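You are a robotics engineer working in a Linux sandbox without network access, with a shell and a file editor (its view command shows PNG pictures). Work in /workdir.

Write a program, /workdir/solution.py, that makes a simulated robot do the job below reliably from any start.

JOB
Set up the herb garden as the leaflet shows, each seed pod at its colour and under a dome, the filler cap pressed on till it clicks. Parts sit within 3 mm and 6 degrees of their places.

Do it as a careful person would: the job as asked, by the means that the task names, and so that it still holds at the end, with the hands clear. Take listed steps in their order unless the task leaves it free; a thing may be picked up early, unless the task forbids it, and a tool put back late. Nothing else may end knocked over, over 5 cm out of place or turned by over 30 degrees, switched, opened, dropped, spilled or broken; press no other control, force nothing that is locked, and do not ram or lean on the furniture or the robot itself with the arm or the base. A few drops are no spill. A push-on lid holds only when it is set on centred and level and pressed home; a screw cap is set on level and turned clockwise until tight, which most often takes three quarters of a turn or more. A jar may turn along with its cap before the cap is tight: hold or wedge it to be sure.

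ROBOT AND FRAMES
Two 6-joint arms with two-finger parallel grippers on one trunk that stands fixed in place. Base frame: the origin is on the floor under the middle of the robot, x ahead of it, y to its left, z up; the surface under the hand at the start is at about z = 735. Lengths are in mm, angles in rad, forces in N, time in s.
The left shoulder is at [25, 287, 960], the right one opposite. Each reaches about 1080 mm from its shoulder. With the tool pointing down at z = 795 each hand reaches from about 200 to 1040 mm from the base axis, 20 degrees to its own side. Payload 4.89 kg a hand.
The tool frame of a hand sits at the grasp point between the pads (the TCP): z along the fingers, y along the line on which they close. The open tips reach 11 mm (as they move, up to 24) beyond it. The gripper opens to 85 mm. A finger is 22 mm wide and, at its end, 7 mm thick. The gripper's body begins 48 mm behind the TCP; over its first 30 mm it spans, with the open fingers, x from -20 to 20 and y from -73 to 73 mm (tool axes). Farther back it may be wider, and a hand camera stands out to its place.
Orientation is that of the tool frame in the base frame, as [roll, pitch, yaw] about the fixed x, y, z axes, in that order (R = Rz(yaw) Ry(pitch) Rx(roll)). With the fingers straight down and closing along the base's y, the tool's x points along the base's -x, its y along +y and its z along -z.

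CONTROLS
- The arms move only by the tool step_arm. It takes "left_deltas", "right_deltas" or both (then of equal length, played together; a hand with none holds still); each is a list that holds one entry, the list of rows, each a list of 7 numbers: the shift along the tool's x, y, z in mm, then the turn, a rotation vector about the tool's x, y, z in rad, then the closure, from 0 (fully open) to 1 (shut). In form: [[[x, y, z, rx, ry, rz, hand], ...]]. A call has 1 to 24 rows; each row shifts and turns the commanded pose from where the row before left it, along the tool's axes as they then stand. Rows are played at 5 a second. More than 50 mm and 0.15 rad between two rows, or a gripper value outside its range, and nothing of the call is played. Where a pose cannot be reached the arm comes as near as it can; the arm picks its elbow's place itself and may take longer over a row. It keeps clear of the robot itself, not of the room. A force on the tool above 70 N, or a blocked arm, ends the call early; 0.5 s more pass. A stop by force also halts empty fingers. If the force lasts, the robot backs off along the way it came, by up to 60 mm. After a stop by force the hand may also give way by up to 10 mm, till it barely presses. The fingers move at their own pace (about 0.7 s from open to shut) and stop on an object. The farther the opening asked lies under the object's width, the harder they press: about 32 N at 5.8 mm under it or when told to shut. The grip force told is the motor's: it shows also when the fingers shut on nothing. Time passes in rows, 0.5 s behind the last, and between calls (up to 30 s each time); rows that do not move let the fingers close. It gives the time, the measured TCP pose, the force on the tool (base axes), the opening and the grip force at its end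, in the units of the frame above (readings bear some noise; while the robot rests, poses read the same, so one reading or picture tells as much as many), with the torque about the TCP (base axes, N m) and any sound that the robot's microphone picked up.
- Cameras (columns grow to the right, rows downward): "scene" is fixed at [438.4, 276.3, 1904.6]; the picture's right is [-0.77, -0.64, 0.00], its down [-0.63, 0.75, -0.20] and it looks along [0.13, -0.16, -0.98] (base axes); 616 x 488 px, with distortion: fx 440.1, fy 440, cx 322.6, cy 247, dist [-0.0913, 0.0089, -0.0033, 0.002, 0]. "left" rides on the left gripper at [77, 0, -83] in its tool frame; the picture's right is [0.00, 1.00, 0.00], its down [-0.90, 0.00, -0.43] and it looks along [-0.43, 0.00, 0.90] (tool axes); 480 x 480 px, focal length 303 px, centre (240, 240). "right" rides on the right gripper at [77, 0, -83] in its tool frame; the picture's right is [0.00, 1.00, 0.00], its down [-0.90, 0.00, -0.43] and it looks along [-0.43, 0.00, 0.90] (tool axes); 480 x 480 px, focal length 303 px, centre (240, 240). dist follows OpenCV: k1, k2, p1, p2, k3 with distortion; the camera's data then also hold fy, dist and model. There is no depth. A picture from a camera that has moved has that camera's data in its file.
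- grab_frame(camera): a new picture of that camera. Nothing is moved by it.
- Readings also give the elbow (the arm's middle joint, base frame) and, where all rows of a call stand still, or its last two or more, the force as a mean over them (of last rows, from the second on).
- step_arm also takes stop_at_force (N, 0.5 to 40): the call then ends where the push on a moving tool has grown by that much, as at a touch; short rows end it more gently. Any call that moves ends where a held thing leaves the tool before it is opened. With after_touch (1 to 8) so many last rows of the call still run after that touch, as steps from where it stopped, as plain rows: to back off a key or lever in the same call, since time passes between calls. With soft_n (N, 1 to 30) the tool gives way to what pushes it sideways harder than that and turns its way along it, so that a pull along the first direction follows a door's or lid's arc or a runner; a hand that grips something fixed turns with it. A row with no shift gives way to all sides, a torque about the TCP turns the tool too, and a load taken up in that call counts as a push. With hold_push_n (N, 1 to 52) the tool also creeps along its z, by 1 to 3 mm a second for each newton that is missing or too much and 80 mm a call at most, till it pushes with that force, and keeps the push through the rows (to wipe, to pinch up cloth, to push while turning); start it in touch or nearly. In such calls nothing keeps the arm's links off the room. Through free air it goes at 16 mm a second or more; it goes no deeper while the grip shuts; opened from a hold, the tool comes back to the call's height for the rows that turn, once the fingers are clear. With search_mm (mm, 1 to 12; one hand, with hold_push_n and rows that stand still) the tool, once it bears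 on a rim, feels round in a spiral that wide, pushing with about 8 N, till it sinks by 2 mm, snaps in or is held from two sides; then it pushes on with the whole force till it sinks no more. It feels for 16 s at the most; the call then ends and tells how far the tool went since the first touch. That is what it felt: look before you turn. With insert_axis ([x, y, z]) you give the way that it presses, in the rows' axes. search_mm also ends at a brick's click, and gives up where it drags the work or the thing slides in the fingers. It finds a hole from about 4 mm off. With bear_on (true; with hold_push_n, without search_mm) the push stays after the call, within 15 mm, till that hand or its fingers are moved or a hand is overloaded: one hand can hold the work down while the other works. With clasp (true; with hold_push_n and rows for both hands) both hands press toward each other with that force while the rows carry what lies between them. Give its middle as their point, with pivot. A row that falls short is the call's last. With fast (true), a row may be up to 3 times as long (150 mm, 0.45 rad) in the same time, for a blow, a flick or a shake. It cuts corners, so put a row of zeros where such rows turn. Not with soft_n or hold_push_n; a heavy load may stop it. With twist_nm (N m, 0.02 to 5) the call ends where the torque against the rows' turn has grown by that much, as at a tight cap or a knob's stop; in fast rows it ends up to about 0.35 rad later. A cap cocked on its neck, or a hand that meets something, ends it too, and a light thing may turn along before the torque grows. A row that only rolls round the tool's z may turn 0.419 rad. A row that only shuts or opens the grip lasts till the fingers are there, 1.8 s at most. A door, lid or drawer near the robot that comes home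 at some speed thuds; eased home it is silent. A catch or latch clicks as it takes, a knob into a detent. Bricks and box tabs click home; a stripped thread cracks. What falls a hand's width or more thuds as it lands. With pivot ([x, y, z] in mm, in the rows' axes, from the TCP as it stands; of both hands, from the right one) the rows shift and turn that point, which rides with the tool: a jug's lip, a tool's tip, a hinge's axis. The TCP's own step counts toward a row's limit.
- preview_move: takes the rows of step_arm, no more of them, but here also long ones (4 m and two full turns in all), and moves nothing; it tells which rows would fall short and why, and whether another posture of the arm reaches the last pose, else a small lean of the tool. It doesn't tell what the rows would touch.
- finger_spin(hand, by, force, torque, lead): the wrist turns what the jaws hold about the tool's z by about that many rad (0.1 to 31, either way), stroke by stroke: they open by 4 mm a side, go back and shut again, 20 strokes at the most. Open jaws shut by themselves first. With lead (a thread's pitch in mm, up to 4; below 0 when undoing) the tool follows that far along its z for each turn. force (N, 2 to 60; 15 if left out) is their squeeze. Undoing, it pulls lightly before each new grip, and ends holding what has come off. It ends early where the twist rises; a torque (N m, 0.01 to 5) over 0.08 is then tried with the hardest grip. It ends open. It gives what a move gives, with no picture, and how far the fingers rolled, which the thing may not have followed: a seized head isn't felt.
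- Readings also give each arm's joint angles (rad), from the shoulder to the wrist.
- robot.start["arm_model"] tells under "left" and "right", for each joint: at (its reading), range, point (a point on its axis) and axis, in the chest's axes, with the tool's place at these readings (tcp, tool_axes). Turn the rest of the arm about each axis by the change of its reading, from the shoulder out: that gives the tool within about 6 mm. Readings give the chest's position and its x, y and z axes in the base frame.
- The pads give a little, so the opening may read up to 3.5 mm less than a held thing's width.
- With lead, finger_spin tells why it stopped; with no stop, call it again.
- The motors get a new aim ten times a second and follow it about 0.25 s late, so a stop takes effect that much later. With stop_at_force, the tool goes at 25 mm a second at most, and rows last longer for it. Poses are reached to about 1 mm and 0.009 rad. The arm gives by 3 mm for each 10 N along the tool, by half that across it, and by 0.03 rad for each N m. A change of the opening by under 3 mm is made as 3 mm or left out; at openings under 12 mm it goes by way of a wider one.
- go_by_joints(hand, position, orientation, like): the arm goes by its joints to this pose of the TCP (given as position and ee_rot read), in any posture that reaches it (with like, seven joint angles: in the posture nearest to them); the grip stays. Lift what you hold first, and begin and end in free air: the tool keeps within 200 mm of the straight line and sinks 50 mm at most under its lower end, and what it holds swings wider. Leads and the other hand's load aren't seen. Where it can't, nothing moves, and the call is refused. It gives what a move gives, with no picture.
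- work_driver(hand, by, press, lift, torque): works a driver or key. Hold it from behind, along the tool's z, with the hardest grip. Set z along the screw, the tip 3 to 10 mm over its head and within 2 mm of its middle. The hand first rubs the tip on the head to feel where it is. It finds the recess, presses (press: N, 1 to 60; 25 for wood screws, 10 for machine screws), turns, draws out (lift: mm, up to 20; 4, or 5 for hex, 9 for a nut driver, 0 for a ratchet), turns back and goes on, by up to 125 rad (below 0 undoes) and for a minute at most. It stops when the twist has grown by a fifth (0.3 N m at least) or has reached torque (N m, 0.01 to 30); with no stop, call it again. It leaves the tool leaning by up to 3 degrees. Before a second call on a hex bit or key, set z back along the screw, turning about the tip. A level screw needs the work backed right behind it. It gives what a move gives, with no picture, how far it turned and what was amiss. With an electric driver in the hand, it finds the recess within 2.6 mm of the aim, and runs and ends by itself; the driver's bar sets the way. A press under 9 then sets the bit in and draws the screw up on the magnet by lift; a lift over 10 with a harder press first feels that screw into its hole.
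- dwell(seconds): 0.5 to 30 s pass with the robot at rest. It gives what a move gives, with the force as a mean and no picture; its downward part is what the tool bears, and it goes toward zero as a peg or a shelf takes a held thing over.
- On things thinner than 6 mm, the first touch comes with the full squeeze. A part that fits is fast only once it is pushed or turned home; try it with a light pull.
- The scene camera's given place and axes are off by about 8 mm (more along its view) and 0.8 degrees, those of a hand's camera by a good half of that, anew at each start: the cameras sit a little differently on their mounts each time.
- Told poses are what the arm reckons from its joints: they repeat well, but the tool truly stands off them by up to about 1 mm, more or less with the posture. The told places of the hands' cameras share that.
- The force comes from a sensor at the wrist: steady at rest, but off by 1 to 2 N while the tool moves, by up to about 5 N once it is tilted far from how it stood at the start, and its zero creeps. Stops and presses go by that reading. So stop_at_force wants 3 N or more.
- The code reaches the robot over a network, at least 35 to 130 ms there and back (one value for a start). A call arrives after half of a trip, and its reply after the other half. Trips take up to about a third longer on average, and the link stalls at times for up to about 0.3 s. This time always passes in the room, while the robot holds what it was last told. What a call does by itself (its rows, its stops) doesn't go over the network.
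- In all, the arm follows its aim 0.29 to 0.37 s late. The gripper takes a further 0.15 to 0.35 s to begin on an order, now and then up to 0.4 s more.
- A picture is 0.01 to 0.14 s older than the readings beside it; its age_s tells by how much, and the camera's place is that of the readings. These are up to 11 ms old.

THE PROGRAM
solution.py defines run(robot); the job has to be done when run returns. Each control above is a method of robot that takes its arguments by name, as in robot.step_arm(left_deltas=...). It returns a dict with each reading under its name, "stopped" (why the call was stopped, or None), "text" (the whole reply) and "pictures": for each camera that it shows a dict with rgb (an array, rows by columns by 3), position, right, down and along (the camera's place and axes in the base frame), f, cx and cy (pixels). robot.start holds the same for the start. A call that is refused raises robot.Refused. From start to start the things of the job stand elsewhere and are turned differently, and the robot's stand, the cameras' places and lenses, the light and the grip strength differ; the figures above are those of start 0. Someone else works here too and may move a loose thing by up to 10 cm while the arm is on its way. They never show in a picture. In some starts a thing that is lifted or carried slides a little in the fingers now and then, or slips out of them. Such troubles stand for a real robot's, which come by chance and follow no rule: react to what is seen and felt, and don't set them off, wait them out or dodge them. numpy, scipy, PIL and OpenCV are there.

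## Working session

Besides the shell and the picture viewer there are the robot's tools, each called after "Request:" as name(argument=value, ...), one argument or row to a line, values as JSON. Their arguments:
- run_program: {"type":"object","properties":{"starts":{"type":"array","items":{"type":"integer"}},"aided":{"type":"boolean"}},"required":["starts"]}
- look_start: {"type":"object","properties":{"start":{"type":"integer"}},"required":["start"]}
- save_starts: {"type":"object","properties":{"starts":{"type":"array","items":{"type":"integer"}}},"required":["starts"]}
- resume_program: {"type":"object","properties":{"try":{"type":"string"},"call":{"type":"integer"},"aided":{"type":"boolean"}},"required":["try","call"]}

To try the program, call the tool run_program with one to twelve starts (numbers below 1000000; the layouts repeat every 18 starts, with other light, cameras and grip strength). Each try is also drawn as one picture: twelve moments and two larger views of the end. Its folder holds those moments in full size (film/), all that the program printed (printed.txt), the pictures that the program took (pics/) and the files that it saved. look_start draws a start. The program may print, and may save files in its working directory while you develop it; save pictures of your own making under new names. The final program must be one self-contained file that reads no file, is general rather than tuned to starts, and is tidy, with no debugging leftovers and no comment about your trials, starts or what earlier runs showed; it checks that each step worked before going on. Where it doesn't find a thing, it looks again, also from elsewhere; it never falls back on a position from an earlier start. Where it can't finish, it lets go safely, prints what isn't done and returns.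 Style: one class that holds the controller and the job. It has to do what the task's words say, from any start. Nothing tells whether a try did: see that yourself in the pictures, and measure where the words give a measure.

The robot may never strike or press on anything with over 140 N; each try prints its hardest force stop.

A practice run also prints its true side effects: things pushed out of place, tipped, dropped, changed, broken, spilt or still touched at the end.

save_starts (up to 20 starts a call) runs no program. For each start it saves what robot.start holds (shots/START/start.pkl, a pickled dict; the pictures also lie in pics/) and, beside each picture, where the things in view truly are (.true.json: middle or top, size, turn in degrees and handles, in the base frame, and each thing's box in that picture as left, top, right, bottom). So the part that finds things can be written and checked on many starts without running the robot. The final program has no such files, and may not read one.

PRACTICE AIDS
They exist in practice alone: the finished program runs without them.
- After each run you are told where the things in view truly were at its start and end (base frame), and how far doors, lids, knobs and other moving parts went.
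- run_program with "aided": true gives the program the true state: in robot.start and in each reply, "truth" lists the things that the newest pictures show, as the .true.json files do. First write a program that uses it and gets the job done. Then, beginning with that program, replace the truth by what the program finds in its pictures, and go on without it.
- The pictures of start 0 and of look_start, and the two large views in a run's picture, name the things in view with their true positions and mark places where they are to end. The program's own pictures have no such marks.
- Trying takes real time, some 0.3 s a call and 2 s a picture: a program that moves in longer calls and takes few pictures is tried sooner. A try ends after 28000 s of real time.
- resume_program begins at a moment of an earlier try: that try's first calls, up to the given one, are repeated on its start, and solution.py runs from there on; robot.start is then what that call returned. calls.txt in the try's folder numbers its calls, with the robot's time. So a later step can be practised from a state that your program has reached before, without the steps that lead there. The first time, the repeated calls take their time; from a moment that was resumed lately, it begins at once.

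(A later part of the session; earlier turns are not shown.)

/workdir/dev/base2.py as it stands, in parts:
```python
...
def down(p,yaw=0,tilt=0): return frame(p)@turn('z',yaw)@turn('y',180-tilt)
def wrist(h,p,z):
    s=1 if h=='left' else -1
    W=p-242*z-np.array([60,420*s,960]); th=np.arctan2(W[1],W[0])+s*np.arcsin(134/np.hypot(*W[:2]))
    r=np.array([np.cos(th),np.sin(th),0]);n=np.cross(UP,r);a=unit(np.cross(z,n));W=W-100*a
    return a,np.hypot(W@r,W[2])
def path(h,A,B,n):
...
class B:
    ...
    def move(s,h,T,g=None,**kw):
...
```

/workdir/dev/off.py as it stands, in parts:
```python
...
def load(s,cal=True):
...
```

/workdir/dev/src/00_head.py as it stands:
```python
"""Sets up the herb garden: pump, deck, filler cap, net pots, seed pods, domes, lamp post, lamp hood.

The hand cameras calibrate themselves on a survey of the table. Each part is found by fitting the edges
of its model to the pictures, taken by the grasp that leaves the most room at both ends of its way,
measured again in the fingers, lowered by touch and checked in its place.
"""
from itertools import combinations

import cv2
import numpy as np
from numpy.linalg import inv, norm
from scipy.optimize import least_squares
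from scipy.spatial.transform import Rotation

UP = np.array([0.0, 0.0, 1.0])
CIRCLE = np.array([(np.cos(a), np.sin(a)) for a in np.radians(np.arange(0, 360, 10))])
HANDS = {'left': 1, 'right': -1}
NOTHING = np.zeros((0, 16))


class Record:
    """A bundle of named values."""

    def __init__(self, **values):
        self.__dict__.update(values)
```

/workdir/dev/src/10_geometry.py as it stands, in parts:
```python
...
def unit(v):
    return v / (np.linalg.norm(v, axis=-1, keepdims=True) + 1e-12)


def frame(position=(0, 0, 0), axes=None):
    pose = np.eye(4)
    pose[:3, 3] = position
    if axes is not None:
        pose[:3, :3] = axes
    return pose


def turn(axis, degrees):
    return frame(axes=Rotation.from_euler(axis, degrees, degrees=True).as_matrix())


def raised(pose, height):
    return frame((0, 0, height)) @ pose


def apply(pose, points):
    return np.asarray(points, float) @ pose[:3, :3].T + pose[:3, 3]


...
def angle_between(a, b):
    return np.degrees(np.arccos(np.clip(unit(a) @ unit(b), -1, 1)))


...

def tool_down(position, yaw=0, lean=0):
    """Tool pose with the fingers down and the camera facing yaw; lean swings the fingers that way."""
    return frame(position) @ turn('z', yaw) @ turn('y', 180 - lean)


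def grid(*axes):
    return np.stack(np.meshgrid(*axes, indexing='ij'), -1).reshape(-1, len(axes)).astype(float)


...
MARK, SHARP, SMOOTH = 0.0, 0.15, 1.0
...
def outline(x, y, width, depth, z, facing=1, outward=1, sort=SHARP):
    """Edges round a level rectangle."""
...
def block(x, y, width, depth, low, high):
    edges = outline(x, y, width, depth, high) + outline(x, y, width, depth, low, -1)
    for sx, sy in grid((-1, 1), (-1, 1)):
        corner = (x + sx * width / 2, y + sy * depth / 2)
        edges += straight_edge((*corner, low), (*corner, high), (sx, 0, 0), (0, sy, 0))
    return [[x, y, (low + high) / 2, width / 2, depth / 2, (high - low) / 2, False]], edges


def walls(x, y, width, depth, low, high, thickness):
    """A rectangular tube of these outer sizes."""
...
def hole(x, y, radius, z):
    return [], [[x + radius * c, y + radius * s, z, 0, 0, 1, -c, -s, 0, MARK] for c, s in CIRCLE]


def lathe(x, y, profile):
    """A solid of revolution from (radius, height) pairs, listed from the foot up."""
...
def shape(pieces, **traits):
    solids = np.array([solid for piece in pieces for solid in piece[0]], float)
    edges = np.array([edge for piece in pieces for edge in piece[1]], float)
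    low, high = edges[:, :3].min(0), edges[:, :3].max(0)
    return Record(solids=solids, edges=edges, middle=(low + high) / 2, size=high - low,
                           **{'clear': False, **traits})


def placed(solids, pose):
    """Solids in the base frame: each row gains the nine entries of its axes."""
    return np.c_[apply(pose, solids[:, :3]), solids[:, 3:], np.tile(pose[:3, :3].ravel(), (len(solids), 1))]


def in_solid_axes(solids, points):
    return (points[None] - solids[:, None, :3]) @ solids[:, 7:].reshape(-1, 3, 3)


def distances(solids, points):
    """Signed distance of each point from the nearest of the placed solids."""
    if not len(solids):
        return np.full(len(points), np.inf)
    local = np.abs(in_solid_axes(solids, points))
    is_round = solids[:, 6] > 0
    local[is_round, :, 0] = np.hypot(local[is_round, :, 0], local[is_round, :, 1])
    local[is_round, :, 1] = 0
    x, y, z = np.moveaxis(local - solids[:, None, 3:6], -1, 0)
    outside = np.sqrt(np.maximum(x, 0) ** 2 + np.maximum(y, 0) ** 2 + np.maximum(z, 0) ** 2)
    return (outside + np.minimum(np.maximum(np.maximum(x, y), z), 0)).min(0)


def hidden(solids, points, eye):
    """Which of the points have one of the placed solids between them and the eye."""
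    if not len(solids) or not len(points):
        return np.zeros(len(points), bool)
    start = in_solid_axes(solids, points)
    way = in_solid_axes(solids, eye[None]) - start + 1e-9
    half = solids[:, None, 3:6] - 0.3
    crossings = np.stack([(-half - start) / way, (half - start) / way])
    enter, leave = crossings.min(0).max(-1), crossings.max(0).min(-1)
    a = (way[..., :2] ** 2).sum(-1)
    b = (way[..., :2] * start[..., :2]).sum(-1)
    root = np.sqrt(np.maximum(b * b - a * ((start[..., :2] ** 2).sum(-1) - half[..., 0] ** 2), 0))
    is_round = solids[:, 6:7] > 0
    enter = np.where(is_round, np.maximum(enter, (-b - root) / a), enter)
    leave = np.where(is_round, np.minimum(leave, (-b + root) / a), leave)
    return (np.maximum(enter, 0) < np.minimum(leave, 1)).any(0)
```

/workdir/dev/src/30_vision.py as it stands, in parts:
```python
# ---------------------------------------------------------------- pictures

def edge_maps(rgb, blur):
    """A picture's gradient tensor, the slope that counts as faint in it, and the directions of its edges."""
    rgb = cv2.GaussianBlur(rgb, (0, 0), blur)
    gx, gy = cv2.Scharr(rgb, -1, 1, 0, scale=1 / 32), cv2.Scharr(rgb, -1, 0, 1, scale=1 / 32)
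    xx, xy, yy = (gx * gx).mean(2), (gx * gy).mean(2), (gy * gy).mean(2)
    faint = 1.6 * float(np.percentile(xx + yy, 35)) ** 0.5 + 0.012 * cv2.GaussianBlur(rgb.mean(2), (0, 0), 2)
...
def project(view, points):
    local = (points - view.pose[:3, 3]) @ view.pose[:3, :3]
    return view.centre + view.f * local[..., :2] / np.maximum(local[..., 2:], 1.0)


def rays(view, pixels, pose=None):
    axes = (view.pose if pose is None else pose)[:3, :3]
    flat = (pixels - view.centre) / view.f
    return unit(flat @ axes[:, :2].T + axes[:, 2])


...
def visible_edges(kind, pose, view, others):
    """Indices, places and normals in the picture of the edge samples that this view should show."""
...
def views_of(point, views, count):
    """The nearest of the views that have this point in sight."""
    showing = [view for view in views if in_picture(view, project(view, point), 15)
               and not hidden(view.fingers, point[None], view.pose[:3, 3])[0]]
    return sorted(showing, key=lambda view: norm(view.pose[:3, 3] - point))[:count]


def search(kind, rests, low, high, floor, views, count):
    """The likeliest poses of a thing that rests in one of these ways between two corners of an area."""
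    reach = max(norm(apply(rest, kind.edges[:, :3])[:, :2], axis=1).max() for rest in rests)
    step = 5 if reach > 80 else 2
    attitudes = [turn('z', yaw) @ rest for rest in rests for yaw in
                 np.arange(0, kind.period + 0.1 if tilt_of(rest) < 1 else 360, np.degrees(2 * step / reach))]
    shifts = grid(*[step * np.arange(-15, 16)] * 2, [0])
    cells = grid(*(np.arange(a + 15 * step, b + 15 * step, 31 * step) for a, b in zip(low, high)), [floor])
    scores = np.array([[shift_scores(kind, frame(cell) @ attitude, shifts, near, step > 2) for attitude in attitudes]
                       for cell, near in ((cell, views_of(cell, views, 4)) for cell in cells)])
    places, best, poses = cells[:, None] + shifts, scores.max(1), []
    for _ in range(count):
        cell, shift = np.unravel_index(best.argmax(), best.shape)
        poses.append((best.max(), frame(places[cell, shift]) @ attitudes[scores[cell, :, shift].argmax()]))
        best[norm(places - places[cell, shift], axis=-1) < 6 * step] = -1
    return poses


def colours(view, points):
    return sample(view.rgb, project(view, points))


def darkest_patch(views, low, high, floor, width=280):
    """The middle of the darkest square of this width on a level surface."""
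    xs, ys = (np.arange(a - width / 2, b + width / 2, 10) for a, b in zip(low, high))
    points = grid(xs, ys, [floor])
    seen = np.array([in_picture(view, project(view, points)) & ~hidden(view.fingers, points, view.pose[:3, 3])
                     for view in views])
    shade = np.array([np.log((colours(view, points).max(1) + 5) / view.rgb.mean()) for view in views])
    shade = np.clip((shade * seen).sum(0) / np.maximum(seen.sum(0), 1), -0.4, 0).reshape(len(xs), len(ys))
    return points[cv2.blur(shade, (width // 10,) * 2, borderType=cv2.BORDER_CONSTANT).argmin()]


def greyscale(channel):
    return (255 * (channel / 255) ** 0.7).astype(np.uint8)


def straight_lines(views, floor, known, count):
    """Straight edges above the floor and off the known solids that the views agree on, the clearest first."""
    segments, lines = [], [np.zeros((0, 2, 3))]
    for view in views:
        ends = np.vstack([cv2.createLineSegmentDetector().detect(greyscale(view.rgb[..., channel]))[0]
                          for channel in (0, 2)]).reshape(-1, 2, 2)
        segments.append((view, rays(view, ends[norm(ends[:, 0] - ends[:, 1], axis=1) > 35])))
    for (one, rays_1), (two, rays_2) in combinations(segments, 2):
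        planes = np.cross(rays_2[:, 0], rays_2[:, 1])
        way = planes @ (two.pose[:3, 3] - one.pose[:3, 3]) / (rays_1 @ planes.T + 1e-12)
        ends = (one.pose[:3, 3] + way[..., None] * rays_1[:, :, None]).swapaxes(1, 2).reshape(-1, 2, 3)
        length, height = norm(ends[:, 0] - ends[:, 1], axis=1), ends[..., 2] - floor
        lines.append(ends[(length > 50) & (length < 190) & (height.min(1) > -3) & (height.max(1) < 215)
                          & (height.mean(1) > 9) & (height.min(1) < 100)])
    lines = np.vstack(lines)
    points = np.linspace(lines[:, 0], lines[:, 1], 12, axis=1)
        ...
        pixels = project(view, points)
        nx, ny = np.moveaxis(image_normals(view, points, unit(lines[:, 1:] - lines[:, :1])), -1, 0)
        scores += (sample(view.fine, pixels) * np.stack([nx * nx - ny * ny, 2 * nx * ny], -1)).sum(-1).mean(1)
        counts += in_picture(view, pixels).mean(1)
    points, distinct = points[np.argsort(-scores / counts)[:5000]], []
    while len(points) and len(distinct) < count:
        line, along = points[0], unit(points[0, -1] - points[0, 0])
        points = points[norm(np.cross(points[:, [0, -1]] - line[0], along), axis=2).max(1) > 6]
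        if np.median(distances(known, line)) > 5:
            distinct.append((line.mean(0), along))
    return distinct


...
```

```bash
cd /workdir/dev && python - <<'EOF'
import pickle
P=pickle.load(open('../runs/005_start0/pics.pkl','rb'))
print([(k,P[k]['width']) for k in P if k[0]=='g'], P['sl0'].keys())
s=pickle.load(open('../shots/0/start.pkl','rb')); print(s['arm_model']['left'])
for i in range(18):
    s=pickle.load(open(f'../shots/{i}/start.pkl','rb')); print(i,s['left_position'],s['left_ee_rot'],s['right_position'],s['right_ee_rot'],s['chest position'])
EOF
tail -12 ../runs/005_start0/calls.txt; ls ../runs/005_start0
```

```text
[('g0', 85.3), ('g1', 85.3), ('g2', 85.3), ('g3', 85.3), ('g4', 85.3)] dict_keys(['position', 'right', 'down', 'along', 'f', 'cx', 'cy', 'age_s', 'rgb', 'hand', 'tcp', 'cmd', 'width', 'q', 'truth'])
{'at': [0.25936, 0.14067, 0.0, 1.75842, 1.89927, 1.57027, 0.2604], 'range': [[-2.96706, 2.96706], [-1.65806, 1.95477], [0.0, 0.0], [0.03491, 2.86234], [-1.15192, 4.76475], [-2.96706, 2.96706], [-3.05433, 3.05433]], 'point': [[60.0, 420.0, 0.0], [24.6, 286.6, 0.0], [24.6, 286.6, 0.0], [115.8, 398.0, 420.8], [474.5, 302.8, 294.4], [441.9, 180.0, 294.4], [538.6, 154.3, 194.4]], 'axis': [[0.0, 0.0, -1.0], [0.2564, 0.9666, 0.0], [0.0, 0.0, 0.0], [0.2564, 0.9666, 0.0], [-0.2564, -0.9666, 0.0], [0.9666, -0.2564, 0.0002], [-0.0001, 0.0007, 1.0]], 'slides': [False, False, False, False, False, False, False], 'tcp': [538.6, 154.2, 52.4], 'tool_axes': [[-1.0, -0.0011, -0.0001], [-0.0011, 1.0, -0.0007], [0.0001, -0.0007, -1.0]]}
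0 [538.6, 154.2, 1012.4] [3.142, 0.0, -3.14] [509.1, -235.3, 1064.6] [-3.141, 0.002, -3.141] [-0.1, 0.0, 960.0]
1 [576.3, 200.8, 1008.5] [3.142, -0.002, 3.141] [711.3, -294.6, 1005.8] [3.141, 0.0, -3.141] [-0.0, 0.1, 959.8]
2 [659.3, 243.7, 1015.7] [3.141, 0.002, -3.141] [560.4, -208.2, 997.0] [3.142, 0.0, -3.141] [0.2, -0.0, 959.9]
3 [615.9, 123.8, 1019.6] [3.138, 0.0, 3.141] [574.5, -408.4, 1070.6] [-3.142, 0.0, -3.142] [0.2, 0.1, 960.1]
4 [619.4, 179.4, 1059.4] [3.14, -0.002, 3.142] [494.7, -263.8, 1074.3] [-3.142, 0.0, 3.142] [0.0, -0.1, 960.1]
5 [655.5, 221.0, 1069.3] [-3.141, 0.0, -3.141] [642.8, -318.5, 1028.5] [-3.141, 0.0, -3.14] [-0.0, -0.1, 959.8]
6 [659.5, 299.2, 1061.8] [3.141, 0.002, 3.142] [557.1, -297.4, 1098.1] [-3.142, -0.002, -3.14] [0.1, 0.1, 959.9]
7 [605.8, 169.6, 1027.7] [-3.142, 0.0, -3.141] [490.7, -270.1, 1096.9] [3.141, 0.0, 3.141] [-0.1, 0.0, 960.0]
8 [493.2, 381.2, 1091.0] [-3.141, 0.0, -3.141] [605.9, -136.2, 1000.3] [3.14, 0.001, 3.138] [0.1, -0.1, 960.0]
9 [530.8, 179.4, 1086.6] [3.14, 0.0, 3.142] [644.4, -245.9, 1096.3] [-3.142, 0.0, -3.141] [-0.1, 0.0, 959.8]
10 [601.1, 95.3, 1046.7] [-3.141, 0.0, 3.142] [490.7, -359.4, 1083.1] [3.142, 0.0, -3.14] [0.0, -0.0, 959.9]
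11 [535.1, 295.7, 1098.4] [-3.14, 0.0, 3.141] [606.9, -77.9, 1017.9] [-3.141, 0.0, 3.141] [-0.0, 0.2, 959.9]
12 [603.4, 296.4, 1078.9] [-3.141, 0.0, -3.142] [510.0, -231.3, 1058.3] [3.142, 0.0, -3.141] [0.1, 0.0, 960.0]
13 [519.8, 210.6, 1059.3] [3.142, 0.0, 3.142] [530.1, -267.4, 1080.5] [-3.141, 0.0, 3.141] [0.0, -0.1, 960.0]
14 [507.3, 236.4, 1068.4] [3.142, 0.0, 3.14] [601.2, -149.9, 1050.9] [3.141, 0.0, 3.142] [0.1, 0.0, 959.9]
15 [560.2, 19.9, 1070.4] [3.14, 0.0, -3.14] [526.3, -411.5, 1079.4] [-3.141, 0.0, -3.142] [0.0, 0.2, 959.9]
16 [522.7, 332.2, 1104.8] [3.141, 0.0, -3.141] [540.4, -149.6, 1057.5] [3.141, -0.002, 3.138] [0.0, 0.0, 960.1]
17 [646.3, 251.3, 1031.8] [3.141, 0.0, 3.142] [612.2, -223.2, 1103.8] [3.142, 0.0, 3.141] [-0.1, -0.1, 960.2]
44 71.0 s grab_frame
45 73.7 s step_arm
46 75.0 s step_arm
47 75.0 s grab_frame
48 77.7 s step_arm
49 79.0 s step_arm
50 79.1 s grab_frame
51 81.6 s step_arm
52 82.9 s step_arm
53 82.9 s grab_frame
54 87.0 s step_arm
55 87.1 s grab_frame
calls.txt
film
film.png
pics
pics.pkl
printed.txt
solution.py
```

```bash
cd /workdir && cp dev/base2.py solution.py && cat >> solution.py <<'EOF'
def run(robot):
    import os,time
    b=B(robot)
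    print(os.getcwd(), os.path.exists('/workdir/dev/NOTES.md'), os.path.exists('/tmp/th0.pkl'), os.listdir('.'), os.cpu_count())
    w=[]
    for c in (0.2,.4,.5,.6,.7,.8,.9,1,.8,.6,.4,0):
        b.move('left',b.cmd['left'],g=c); w.append((c,b.st['left_grip_width']))
    print(w)
    b.move('right',down((400,-480,1150)))
    b.move('left',down((450,330,1000)))
    def pv(T):
        d=np.linalg.inv(b.cmd['left'])@T
        return robot.preview_move(left_deltas=[[[*d[:3,3],*Rot.from_matrix(d[:3,:3]).as_rotvec(),0]]])
    o=pv(down((255,330,790))); print({k:v for k,v in o.items() if k!='pictures'})
    o=pv(down((455,330,790))); print({k:v for k,v in o.items() if k!='pictures'})
    R=[]
    for y in (150,330,450):
      for z in (790,900):
        for lean in (0,-25,25,45):
          for x in (250,300,350,400,450):
            T=down((x,y,z),0,lean); R.append((x,y,z,lean,wrist('left',T[:3,3],T[:3,2])[1],pv(T)['text']))
    pickle.dump(R,open('pv.pkl','wb'))
EOF
```

```text
(no output)
```

Request:
run_program(
  starts=[0],
  aided=true,
)

```text
start 0: the program ran to its end; ended at 46 s after 136 calls; force stops 0; side effects: none; picture: runs/007_start0/film.png
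truly, at the start (base frame, mm): herb garden tank middle [660.0, 19.0, 773.0], turned -10.0 degrees; water pump middle [624.0, 420.0, 761.0], turned 112.0 degrees; planting deck middle [787.0, 361.0, 751.0], turned -84.0 degrees; net pot middle [660.0, 455.0, 765.0], turned -84.0 degrees; basil seed pod middle [663.0, -324.0, 769.0], turned -92.0 degrees; sprouting dome middle [608.0, -163.0, 757.0], turned -92.0 degrees; net pot middle [666.0, 402.0, 765.0], turned -84.0 degrees; chives seed pod middle [670.0, -166.0, 769.0], turned -92.0 degrees; sprouting dome middle [570.0, -215.0, 757.0], turned -92.0 degrees; net pot middle [671.0, 350.0, 765.0], turned -84.0 degrees; dill seed pod middle [665.0, -272.0, 769.0], turned -92.0 degrees; sprouting dome middle [603.0, -269.0, 757.0], turned -92.0 degrees; net pot middle [676.0, 297.0, 765.0], turned -84.0 degrees; mint seed pod middle [661.0, -377.0, 769.0], turned -92.0 degrees; sprouting dome middle [565.0, -320.0, 757.0], turned -92.0 degrees; net pot middle [681.0, 244.0, 765.0], turned -84.0 degrees
truly, at the end (base frame, mm): herb garden tank middle [660.0, 19.0, 773.0], turned -10.0 degrees; water pump middle [624.0, 420.0, 761.0], turned 112.0 degrees; planting deck middle [787.0, 361.0, 751.0], turned -84.0 degrees; net pot middle [660.0, 455.0, 765.0], turned -84.0 degrees; basil seed pod middle [663.0, -324.0, 769.0], turned -92.0 degrees; sprouting dome middle [608.0, -163.0, 757.0], turned -92.0 degrees; net pot middle [666.0, 402.0, 765.0], turned -84.0 degrees; chives seed pod middle [670.0, -166.0, 769.0], turned -92.0 degrees; sprouting dome middle [570.0, -215.0, 757.0], turned -92.0 degrees; net pot middle [671.0, 350.0, 765.0], turned -84.0 degrees; dill seed pod middle [665.0, -272.0, 769.0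], turned -92.0 degrees; sprouting dome middle [603.0, -269.0, 757.0], turned -92.0 degrees; net pot middle [676.0, 297.0, 765.0], turned -84.0 degrees; mint seed pod middle [661.0, -377.0, 769.0], turned -92.0 degrees; sprouting dome middle [565.0, -320.0, 757.0], turned -92.0 degrees; net pot middle [681.0, 244.0, 765.0], turned -84.0 degrees
 row is in reach', 'every row is in reach': '', 'truth': [{'name': 'herb garden tank', 'centre': [660.0, 19.0, 773.0], 'size': [260.0, 147.0, 76.0], 'yaw': -10.0, 'tilt': 0, 'foot_top_z': [735.0, 811.0]}, {'name': 'water pump', 'centre': [624.0, 420.0, 761.0], 'size': [40.0, 30.0, 44.0], 'yaw': 112.0, 'tilt': 0, 'foot_top_z': [739.0, 783.0]}, {'name': 'planting deck', 'centre': [787.0, 361.0, 751.0], 'size': [250.0, 110.0, 24.0], 'yaw': -84.0, 'tilt': 0, 'foot_top_z': [739.0, 763.0]}, {'name': 'net pot', 'centre': [660.0, 455.0, 765.0], 'size': [38.0, 36.0, 52.0], 'yaw': -84.0, 'tilt': 0, 'foot_top_z': [739.0, 791.0]}, {'name': 'basil seed pod', 'centre': [663.0, -324.0, 769.0], 'size': [23.0, 23.0, 60.0], 'yaw': -92.0, 'tilt': 0, 'foot_top_z': [739.0, 799.0]}, {'name': 'sprouting dome', 'centre': [608.0, -163.0, 757.0], 'size': [46.0, 46.0, 36.0], 'yaw': -92.0, 'tilt': 0, 'foot_top_z': [739.0, 775.0]}, {'name': 'net pot', 'centre': [666.0, 402.0, 765.0], 'size': [38.0, 36.0, 52.0], 'yaw': -84.0, 'tilt': 0, 'foot_top_z': [739.0, 791.0]}, {'name': 'chives seed pod', 'centre': [670.0, -166.0, 769.0], 'size': [23.0, 23.0, 60.0], 'yaw': -92.0, 'tilt': 0, 'foot_top_z': [739.0, 799.0]}, {'name': 'sprouting dome', 'centre': [570.0, -215.0, 757.0], 'size': [46.0, 46.0, 36.0], 'yaw': -92.0, 'tilt': 0, 'foot_top_z': [739.0, 775.0]}, {'name': 'net pot', 'centre': [671.0, 350.0, 765.0], 'size': [38.0, 36.0, 52.0], 'yaw': -84.0, 'tilt': 0, 'foot_top_z':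 [739.0, 791.0]}, {'name': 'dill seed pod', 'centre': [665.0, -272.0, 769.0], 'size': [23.0, 23.0, 60.0], 'yaw': -92.0, 'tilt': 0, 'foot_top_z': [739.0, 799.0]}, {'name': 'sprouting dome', 'centre': [603.0, -269.0, 757.0], 'size': [46.0, 46.0, 36.0], 'yaw': -92.0, 'tilt': 0, 'foot_top_z': [739.0, 775.0]}, {'name': 'net pot', 'centre': [676.0, 297.0, 765.0], 'size': [38.0, 36.0, 52.0], 'yaw': -84.0, 'tilt': 0, 'foot_top_z': [739.0, 791.0]}, {'name': 'mint seed pod', 'centre': [661.0, -377.0, 769.0], 'size': [23.0, 23.0, 60.0], 'yaw': -92.0, 'tilt': 0, 'foot_top_z': [739.0, 799.0]}, {'name': 'sprouting dome', 'centre': [565.0, -320.0, 757.0], 'size': [46.0, 46.0, 36.0], 'yaw': -92.0, 'tilt': 0, 'foot_top_z': [739.0, 775.0]}, {'name': 'net pot', 'centre': [681.0, 244.0, 765.0], 'size': [38.0, 36.0, 52.0], 'yaw': -84.0, 'tilt': 0, 'foot_top_z': [739.0, 791.0]}]}
solution.py:11: RuntimeWarning: invalid value encountered in arcsin
  W=p-242*z-np.array([60,420*s,960]); th=np.arctan2(W[1],W[0])+s*np.arcsin(134/np.hypot(*W[:2]))
```

```bash
cd /workdir/runs/007_start0 && cut -c1-420 printed.txt | head -4; python - <<'EOF'
import pickle,re
R=pickle.load(open('pv.pkl','rb'))
R=sorted([r for r in R if r[4]==r[4]],key=lambda r:r[4])
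print('ok  ',[(r[0],r[1],r[2],r[3],int(r[4])) for r in R if 'every row' in r[5]][:12])
for r in R:
    if 'every row' not in r[5] and r[4]>190: print(r[:4],int(r[4]),r[5][:140].replace('\n',' '))
EOF
```

```text
/workdir/runs/007_start0 True True ['.link', 'solution.py', 'printed.txt', 'pics'] 2
[(0.2, 68.4), (0.4, 51.2), (0.5, 42.4), (0.6, 34.3), (0.7, 25.2), (0.8, 17.7), (0.9, 8.8), (1, 0.0), (0.8, 16.9), (0.6, 34.1), (0.4, 50.7), (0, 84.8)]
{'stopped': None, 'text': "left hand would fall short: row 1 (row 1: the arm would meet the robot's body; short by 51.0 mm and 0.0 rad; another posture of the arm reaches the last pose)", 'left hand would fall short': "row 1 (row 1: the arm would meet the robot's body; short by 51.0 mm and 0.0 rad; another posture of the arm reaches the last pose)", 'truth': [{'name': 'herb garden tank', 'centre': [660.0, 19.0, 773.0
{'stopped': None, 'text': 'every row is in reach', 'every row is in reach': '', 'truth': [{'name': 'herb garden tank', 'centre': [660.0, 19.0, 773.0], 'size': [260.0, 147.0, 76.0], 'yaw': -10.0, 'tilt': 0, 'foot_top_z': [735.0, 811.0]}, {'name': 'water pump', 'centre': [624.0, 420.0, 761.0], 'size': [40.0, 30.0, 44.0], 'yaw': 112.0, 'tilt': 0, 'foot_top_z': [739.0, 783.0]}, {'name': 'planting deck', 'centre': [787.0,
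ok   [(250, 150, 790, 25, 156), (250, 150, 900, 45, 160), (450, 450, 790, 25, 163), (400, 450, 900, 25, 163), (300, 150, 900, 45, 170), (400, 330, 900, 25, 171), (350, 450, 790, 0, 174), (300, 150, 790, 25, 178), (450, 330, 790, 25, 179), (350, 330, 790, 0, 186), (250, 450, 790, -25, 188), (350, 150, 900, 45, 190)]
(250, 330, 900, 0) 192 left hand would fall short: row 1 (row 1: the arm would meet the robot's body; short by 8.0 mm and 0.0 rad; no clear posture reaches the las
```

```bash
cd /workdir/dev && python - <<'EOF'
s=open('src/10_geometry.py').read()
a=s.index('def distances'); b=s.index('def hidden')
s=s[:a]+'''def gaps(solids, points):
    """Signed distance of each of the placed solids (rows) from each of the points (columns)."""
    local = np.abs(in_solid_axes(solids, points))
    is_round = solids[:, 6] > 0
    local[is_round, :, 0] = np.hypot(local[is_round, :, 0], local[is_round, :, 1])
    local[is_round, :, 1] = 0
    x, y, z = np.moveaxis(local - solids[:, None, 3:6], -1, 0)
    outside = np.sqrt(np.maximum(x, 0) ** 2 + np.maximum(y, 0) ** 2 + np.maximum(z, 0) ** 2)
    return outside + np.minimum(np.maximum(np.maximum(x, y), z), 0)


def nearby(solids, points, margin):
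    """Those of the placed solids that may come within the margin of the points."""
    extent = (np.abs(solids[:, 7:].reshape(-1, 3, 3)) @ solids[:, 3:6, None])[..., 0] + margin
    low, high = points.min(0, initial=np.inf), points.max(0, initial=-np.inf)
    return solids[((solids[:, :3] + extent > low) & (solids[:, :3] - extent < high)).all(1)]


def distances(solids, points, limit):
    """Signed distance of each point from the nearest of the placed solids, up to a limit."""
    return gaps(nearby(solids, points, limit), points).min(0, initial=limit)


'''+s[b:]
s=s.replace("""    return Record(solids=solids, edges=edges, middle=(low + high) / 2, size=high - low,
                           **{'clear': False, **traits})""","""    points = edges[np.unique(np.round(edges[:, :3] / 4), axis=0, return_index=True)[1], :3]
    return Record(solids=solids, edges=edges, points=points, middle=(low + high) / 2, size=high - low, **traits)""")
s=s.replace('''def tool_down(''','''def spacing(one, two):
    return norm(one[:3, 3] - two[:3, 3])


def tool_down(''')
open('src/10_geometry.py','w').write(s)

s=open('src/30_vision.py').read()
a=s.index('def straight_lines'); b=s.index("    for (one, rays_1)")
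s=s[:a]+'''def unexplained_segments(view, things):
    """The ends of the long straight edges in a view that belong to none of these things."""
    ends = np.vstack([cv2.createLineSegmentDetector().detect(greyscale(view.rgb[..., channel]))[0]
                      for channel in (0, 2)]).reshape(-1, 2, 2)
    ends = ends[norm(ends[:, 1] - ends[:, 0], axis=1) > 35]
    length, along = norm(ends[:, 1] - ends[:, 0], axis=1), unit(ends[:, 1] - ends[:, 0])
    hits = np.zeros(len(ends))
    for thing in things:
        _, points, normals = visible_edges(thing.kind, thing.pose, view, NOTHING)
        offset = project(view, points)[:, None] - ends.mean(1)
        ahead, aside = (np.abs((offset * axis).sum(2)) for axis in (along, along[:, ::-1] * (1, -1)))
        hits += ((ahead < length / 2) & (aside < 3) & (np.abs(normals @ along.T) < 0.04)).sum(0)
    return ends[hits < length / 18]


def straight_lines(views, floor, things, known, count):
    """Straight edges above the floor and off the known solids that the views agree on, the clearest first."""
    segments = [(view, rays(view, unexplained_segments(view, things))) for view in views]
    lines = [np.zeros((0, 2, 3))]
'''+s[b:]
s=s.replace("np.median(distances(known, line)) > 5","np.median(distances(known, line, 10)) > 5")
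s=s.replace("poses.append((best.max(), frame(places[cell, shift]) @ attitudes[scores[cell, :, shift].argmax()]))","poses.append(frame(places[cell, shift]) @ attitudes[scores[cell, :, shift].argmax()])")
s=s.replace('''def darkest_patch''','''def hue(points, views, solids):
    """A unit vector for the colour of a surface, whatever its brightness."""
    seen = [np.ones((1, 3))]
    for view in views_of(points.mean(0), views, 4):
        seen.append(colours(view, points[~hidden(solids, points, view.pose[:3, 3])]))
    shades = np.log(np.vstack(seen) + 20)
    return unit(np.median(shades - shades.mean(1, keepdims=True), axis=0))


def darkest_patch''')
s=s.replace("# ---------------------------------------------------------------- pictures\n",'''# ---------------------------------------------------------------- pictures
# What a fit may change: each column is a twist of the size to be expected.
ANY_WAY = np.diag([5, 5, 5, 0.1, 0.1, 0.1])
UPRIGHT = ANY_WAY[:, [0, 1, 2, 5]]
SLIDING = ANY_WAY[:, [0, 1, 5]]

''')
open('src/30_vision.py','w').write(s)

s=open('src/00_head.py').read()
s=s.replace("from itertools import combinations\n","from functools import lru_cache\nfrom itertools import combinations\n").replace("import least_squares\n","import least_squares, linear_sum_assignment\nfrom scipy.spatial import ConvexHull\n")
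s+='''class Mishap(Exception):
    """A step did not work; the message says how."""


'''
open('src/00_head.py','w').write(s)
EOF
cat > src/20_robot.py <<'EOF'
# ---------------------------------------------------------------- the robot
WIDE_OPEN = 85
BEAM = placed(shape([block(0, 0, 350, 960, 600, 800)]).solids, frame())


def tip_reach(opening):
    """How far the fingertips stand beyond the TCP: they swing forward as they close."""
    return np.sqrt(57 ** 2 - (opening / 2 - 6.3) ** 2) - 33


@lru_cache(None)
def hand_shape(opening):
    """The gripper in the tool frame. Its body and camera are drawn a little too large."""
    tip = tip_reach(opening)
    fingers = [block(0, side * (opening + inner + outer) / 2, width, outer - inner, tip - back, tip - front)
               for width, inner, outer, back, front in ((22, 0, 8, 5, 0), (22, 0, 11, 10, 5), (22, 0, 13, 40, 10),
                                                        (30, 0, 24, 46, 40), (38, -4, 33, 70, 46)) for side in (-1, 1)]
    fingers.append(block(0, 0, 40, 128 + opening / 5, -100, -48))
    body = [block(0, 0, 80, 80, -190, -90), block(70, 0, 72, 38, -130, -75), block(-43, 0, 32, 42, -130, -77)]
    return shape(fingers + body, fingers=shape(fingers).solids + (0, 0, 0, 1.5, 1.5, 1.5, 0))


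def arm(hand, tool):
    """The arm's posture at a tool pose: the wrist's links, its roll, and how far it is from the shoulder."""
    side, wrist = HANDS[hand], apply(tool, (0, 0, -242))
    offset = wrist - (60, 420 * side, 960)
    heading = np.arctan2(offset[1], offset[0]) + side * np.arcsin(134 / max(norm(offset[:2]), 134))
    out = np.array([np.cos(heading), np.sin(heading), 0])
    link = unit(np.cross(tool[:3, 2], np.cross(UP, out)))
    offset -= 100 * link
    return Record(link=link, roll=np.arctan2(link @ tool[:3, 1], -link @ tool[:3, 0]),
                  stretch=np.hypot(offset @ out, offset[2]) * (offset @ out > 40),
                  joints=np.array([wrist - back * link + aside * side * np.cross(UP, out)
                                   for back, aside in ((0, 0), (50, 0), (100, 0), (100, 65), (100, 130))]))


def strain(hand, tool):
    """How awkward a tool pose is for the arm; infinite where it is out of reach."""
    lean = angle_between(tool[:3, 2], -UP)
    if lean > 58:
        return np.inf
    posture = arm(hand, tool)
    if not 205 < posture.stretch < 808 or abs(posture.roll) > 2.93:
        return np.inf
    return (lean / 14) ** 2 + (posture.roll / 2) ** 2 + ((posture.stretch - 505) / 270) ** 12


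def sweep(hand, start, end, count):
    """Poses from start to end; the wrist rolls the way round that keeps it within its range."""
    rolls = np.linspace(arm(hand, start).roll, arm(hand, end).roll, count + 1)
    poses = np.linspace(start, end, count + 1)
    for pose, roll in zip(poses, rolls):
        z = pose[:3, 2] = unit(pose[:3, 2])
        link = arm(hand, pose).link
        x = pose[:3, 0] = -link * np.cos(roll) - np.cross(z, link) * np.sin(roll)
        pose[:3, 1] = np.cross(z, x)
    return poses


def rows_between(hand, start, end, stride):
    """The shifts and turns that lead from start to end in rows of at most stride mm."""
    count = 1
    while True:
        poses = sweep(hand, start, end, count)
        steps = inv(poses[:-1]) @ poses[1:]
        rows = np.c_[steps[:, :3, 3], Rotation.from_matrix(steps[:, :3, :3]).as_rotvec()]
        excess = max(norm(rows[:, :3], axis=1).max() / stride, norm(rows[:, 3:], axis=1).max() / 0.145)
        if excess <= 1:
            return rows.tolist()
        count = int(count * excess) + 1


def viewpoint(hand, target, distance, yaw, lean, lowest):
    """A tool pose within reach, no lower than lowest, from which the camera has the target clear of the fingers."""
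    tool = tool_down((0, 0, 0), yaw, lean)
    sight, camera = apply(tool, (-0.24, 0, 0.97)), apply(tool, (77, 0, -83))
    distance = max(distance, (target[2] - camera[2] - lowest) / sight[2])
    tool[:3, 3] = target - distance * sight - camera
    outward = unit(np.array([max(target[0] - 60, 200), target[1] - 420 * HANDS[hand]]))
    for _ in range(40):
        stretch = arm(hand, tool).stretch
        tool[:2, 3] += 10 * outward * (int(stretch < 235) - int(stretch > 795))
    return tool


EOF
cat > src/25_kit.py <<'EOF'
# ---------------------------------------------------------------- the kit
# A part's origin lies in the middle of its underside, with z up as it is to sit.
HOLES = [(48 * i, -11.8) for i in range(-2, 3)]
STRIPS = [(48 * i, -39.8) for i in range(-2, 3)]
ALL_ROUND, ACROSS_Y, ACROSS_X = range(0, 360, 15), (0, 180), (90, 270)
STEEP, SLANTED = (0, -12, 12, -24, 24), (0, -12, 12, -24, 24, -36, 36, -45, 45)


def grasps(spot, width, azimuths, leans=STEEP, cost=0.0):
    """Ways to hold a part that is this wide, with the fingertips reaching down to the origin of the frame spot."""
    found = []
    for azimuth, lean in grid(azimuths, leans):
        aside = np.clip(lean / 7, -6, 6)
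        tips = tool_down(UP * (11 - abs(aside)) * abs(np.sin(np.radians(lean))), azimuth, lean)
        found.append(Record(pose=spot @ tips @ frame((-aside, 0, -tip_reach(width))), width=width, cost=cost))
    return found


def side_grasps(height, width, depth, faces, cost=0.0):
    """Ways to hold a part from its side, with the fingertips reaching this far past its axis."""
    spots = [frame(UP * height) @ turn('z', face) @ turn('y', 90) @ frame(-UP * depth) for face in faces]
    return [grasp for spot in spots for grasp in grasps(spot, width, ACROSS_Y, SLANTED + (-54,), cost)]


def part(name, pieces, period=360, holds=(), toppled=(), entry=0, nests=0, clear=False):
    """A kind of thing.

    period: the turn in degrees after which it is the same again, 0 if it is round.
    toppled: the turns that lay it down. entry: how far it goes down into or over its seat.
    nests: how deep it may stand in a hole. clear: whether one sees through it.
    """
    kind = shape(pieces, name=name, period=period, grasps=holds, entry=entry, nests=nests, clear=clear)
    lying = [attitude @ frame(-kind.middle) for attitude in toppled]
    kind.lying = [raised(pose, -apply(pose, kind.points)[:, 2].min()) for pose in lying]
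    return kind


def tray(rack_y, *fittings):
    rim = walls(0, 0, 282.4, 328.4, 0, 10.5, 5)[0], block(0, 0, 282.4, 328.4, 0, 10.5)[1]
    floor = block(0, 0, 274, 320, 0, 4)[0], []
    return part('tray', [rim, floor, block(0, rack_y, 256, 40, 4, 26), *fittings])


TRAYS = {'left': tray(-26, walls(-95, -115, 40, 24, 4, 33, 4.3)), 'right': tray(-30.5)}
TANK = part('tank', [walls(0, 0, 259, 118.6, 0, 76, 2.1), walls(0, 74.4, 41, 26.4, 0, 76, 5.2),
                     walls(0, 33.2, 47.4, 37.3, 3, 16.5, 2.7), block(0, 0, 255, 114.5, 0, 3),
                     block(124.4, 0, 6, 114, 3, 70.6), block(-124.4, 0, 6, 114, 3, 70.6)])
PUMP = part('pump', [block(0, 0, 39.4, 29.7, 0, 33), lathe(0, 0, [(4.7, 33), (4.7, 43.5)])], 180,
            grasps(frame(UP * 20), 40, ACROSS_X, SLANTED) + grasps(frame(UP * 25), 40, ACROSS_X, cost=4)
            + grasps(frame(UP * 22), 30, ACROSS_Y, SLANTED) + grasps(frame(UP * 35), 9, ALL_ROUND, cost=25),
            [turn('x', 90), turn('y', 90)], entry=14)
DECK = part('deck', [block(0, 0, 250, 110, 0, 5), lathe(0, 37.2, [(13, 5), (13, 23.5)]), hole(0, 37.2, 8.8, 23.5),
                     *(hole(x, y, 15.8, 5) for x, y in HOLES),
                     *(([], outline(x, y, 36.3, 7.6, 5.3, sort=MARK)) for x, y in STRIPS)], 360,
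            grasps(frame((0, 37.2, 8)), 26, ACROSS_X) + grasps(frame((0, 37.2, 8)), 26, ALL_ROUND, cost=4), entry=6)
CAP = part('filler cap', [lathe(0, 0, [(16.5, 0), (16.5, 13.1)])], 0, grasps(frame(UP * 3), 33, ALL_ROUND), entry=11)
POT = part('net pot', [lathe(0, 0, [(11.8, 0), (13.8, 20), (15.8, 39.9), (19.1, 39.9), (19.1, 52)]),
                       hole(0, 0, 13.3, 52)], 0,
           grasps(frame(UP * 42.5), 38, ALL_ROUND, SLANTED) + side_grasps(44, 38, 5, (0, 180))
           + side_grasps(25, 29, 5, (0, 180)), [turn('y', 80)], entry=40, nests=41)
POD = part('seed pod', [lathe(0, 0, [(7.5, 0), (9.3, 23), (11.2, 46), (11.2, 60)])], 0,
           grasps(frame(UP * 50), 22, ALL_ROUND, SLANTED) + side_grasps(48, 22, 5, (0, 180)),
           [turn('y', 85)], entry=46, nests=48)
DOME = part('dome', [lathe(0, 0, [(22, 0), (21.2, 22), (20.1, 28), (15, 34.3), (8, 36)])], 0,
            grasps(frame(UP * 11), 44, ALL_ROUND), entry=13, clear=True)
POST = part('lamp post', [block(0, 0, 30, 14, 0, 173), block(0, 0, 22, 9.5, 173, 198)], 180,
            grasps(frame(UP * 148), 14, ACROSS_Y, SLANTED) + grasps(frame(UP * 148), 30, ACROSS_X, SLANTED)
            + [grasp for height in (95, 115, 135) for width, depth, faces, cost in
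               ((30, 5, ACROSS_X, 4), (30, 12, ACROSS_X, 2), (14, 9, ACROSS_Y, 2))
               for grasp in side_grasps(height, width, depth, faces, cost + height / 20)],
            [turn('x', 90)], entry=76, nests=78)
HOOD = part('lamp hood', [walls(0, 0, 33, 21, 0, 28, 5.3), block(0, -87.2, 234, 49.2, 0, 13.3),
                          block(0, -36.5, 32.6, 52, 0, 12.6), hole(95.9, -87.2, 5.6, 13.3)], 360,
            grasps(frame((0, -44, 2)), 33, ACROSS_Y, SLANTED), entry=25)


EOF
```

```text
(no output)
```

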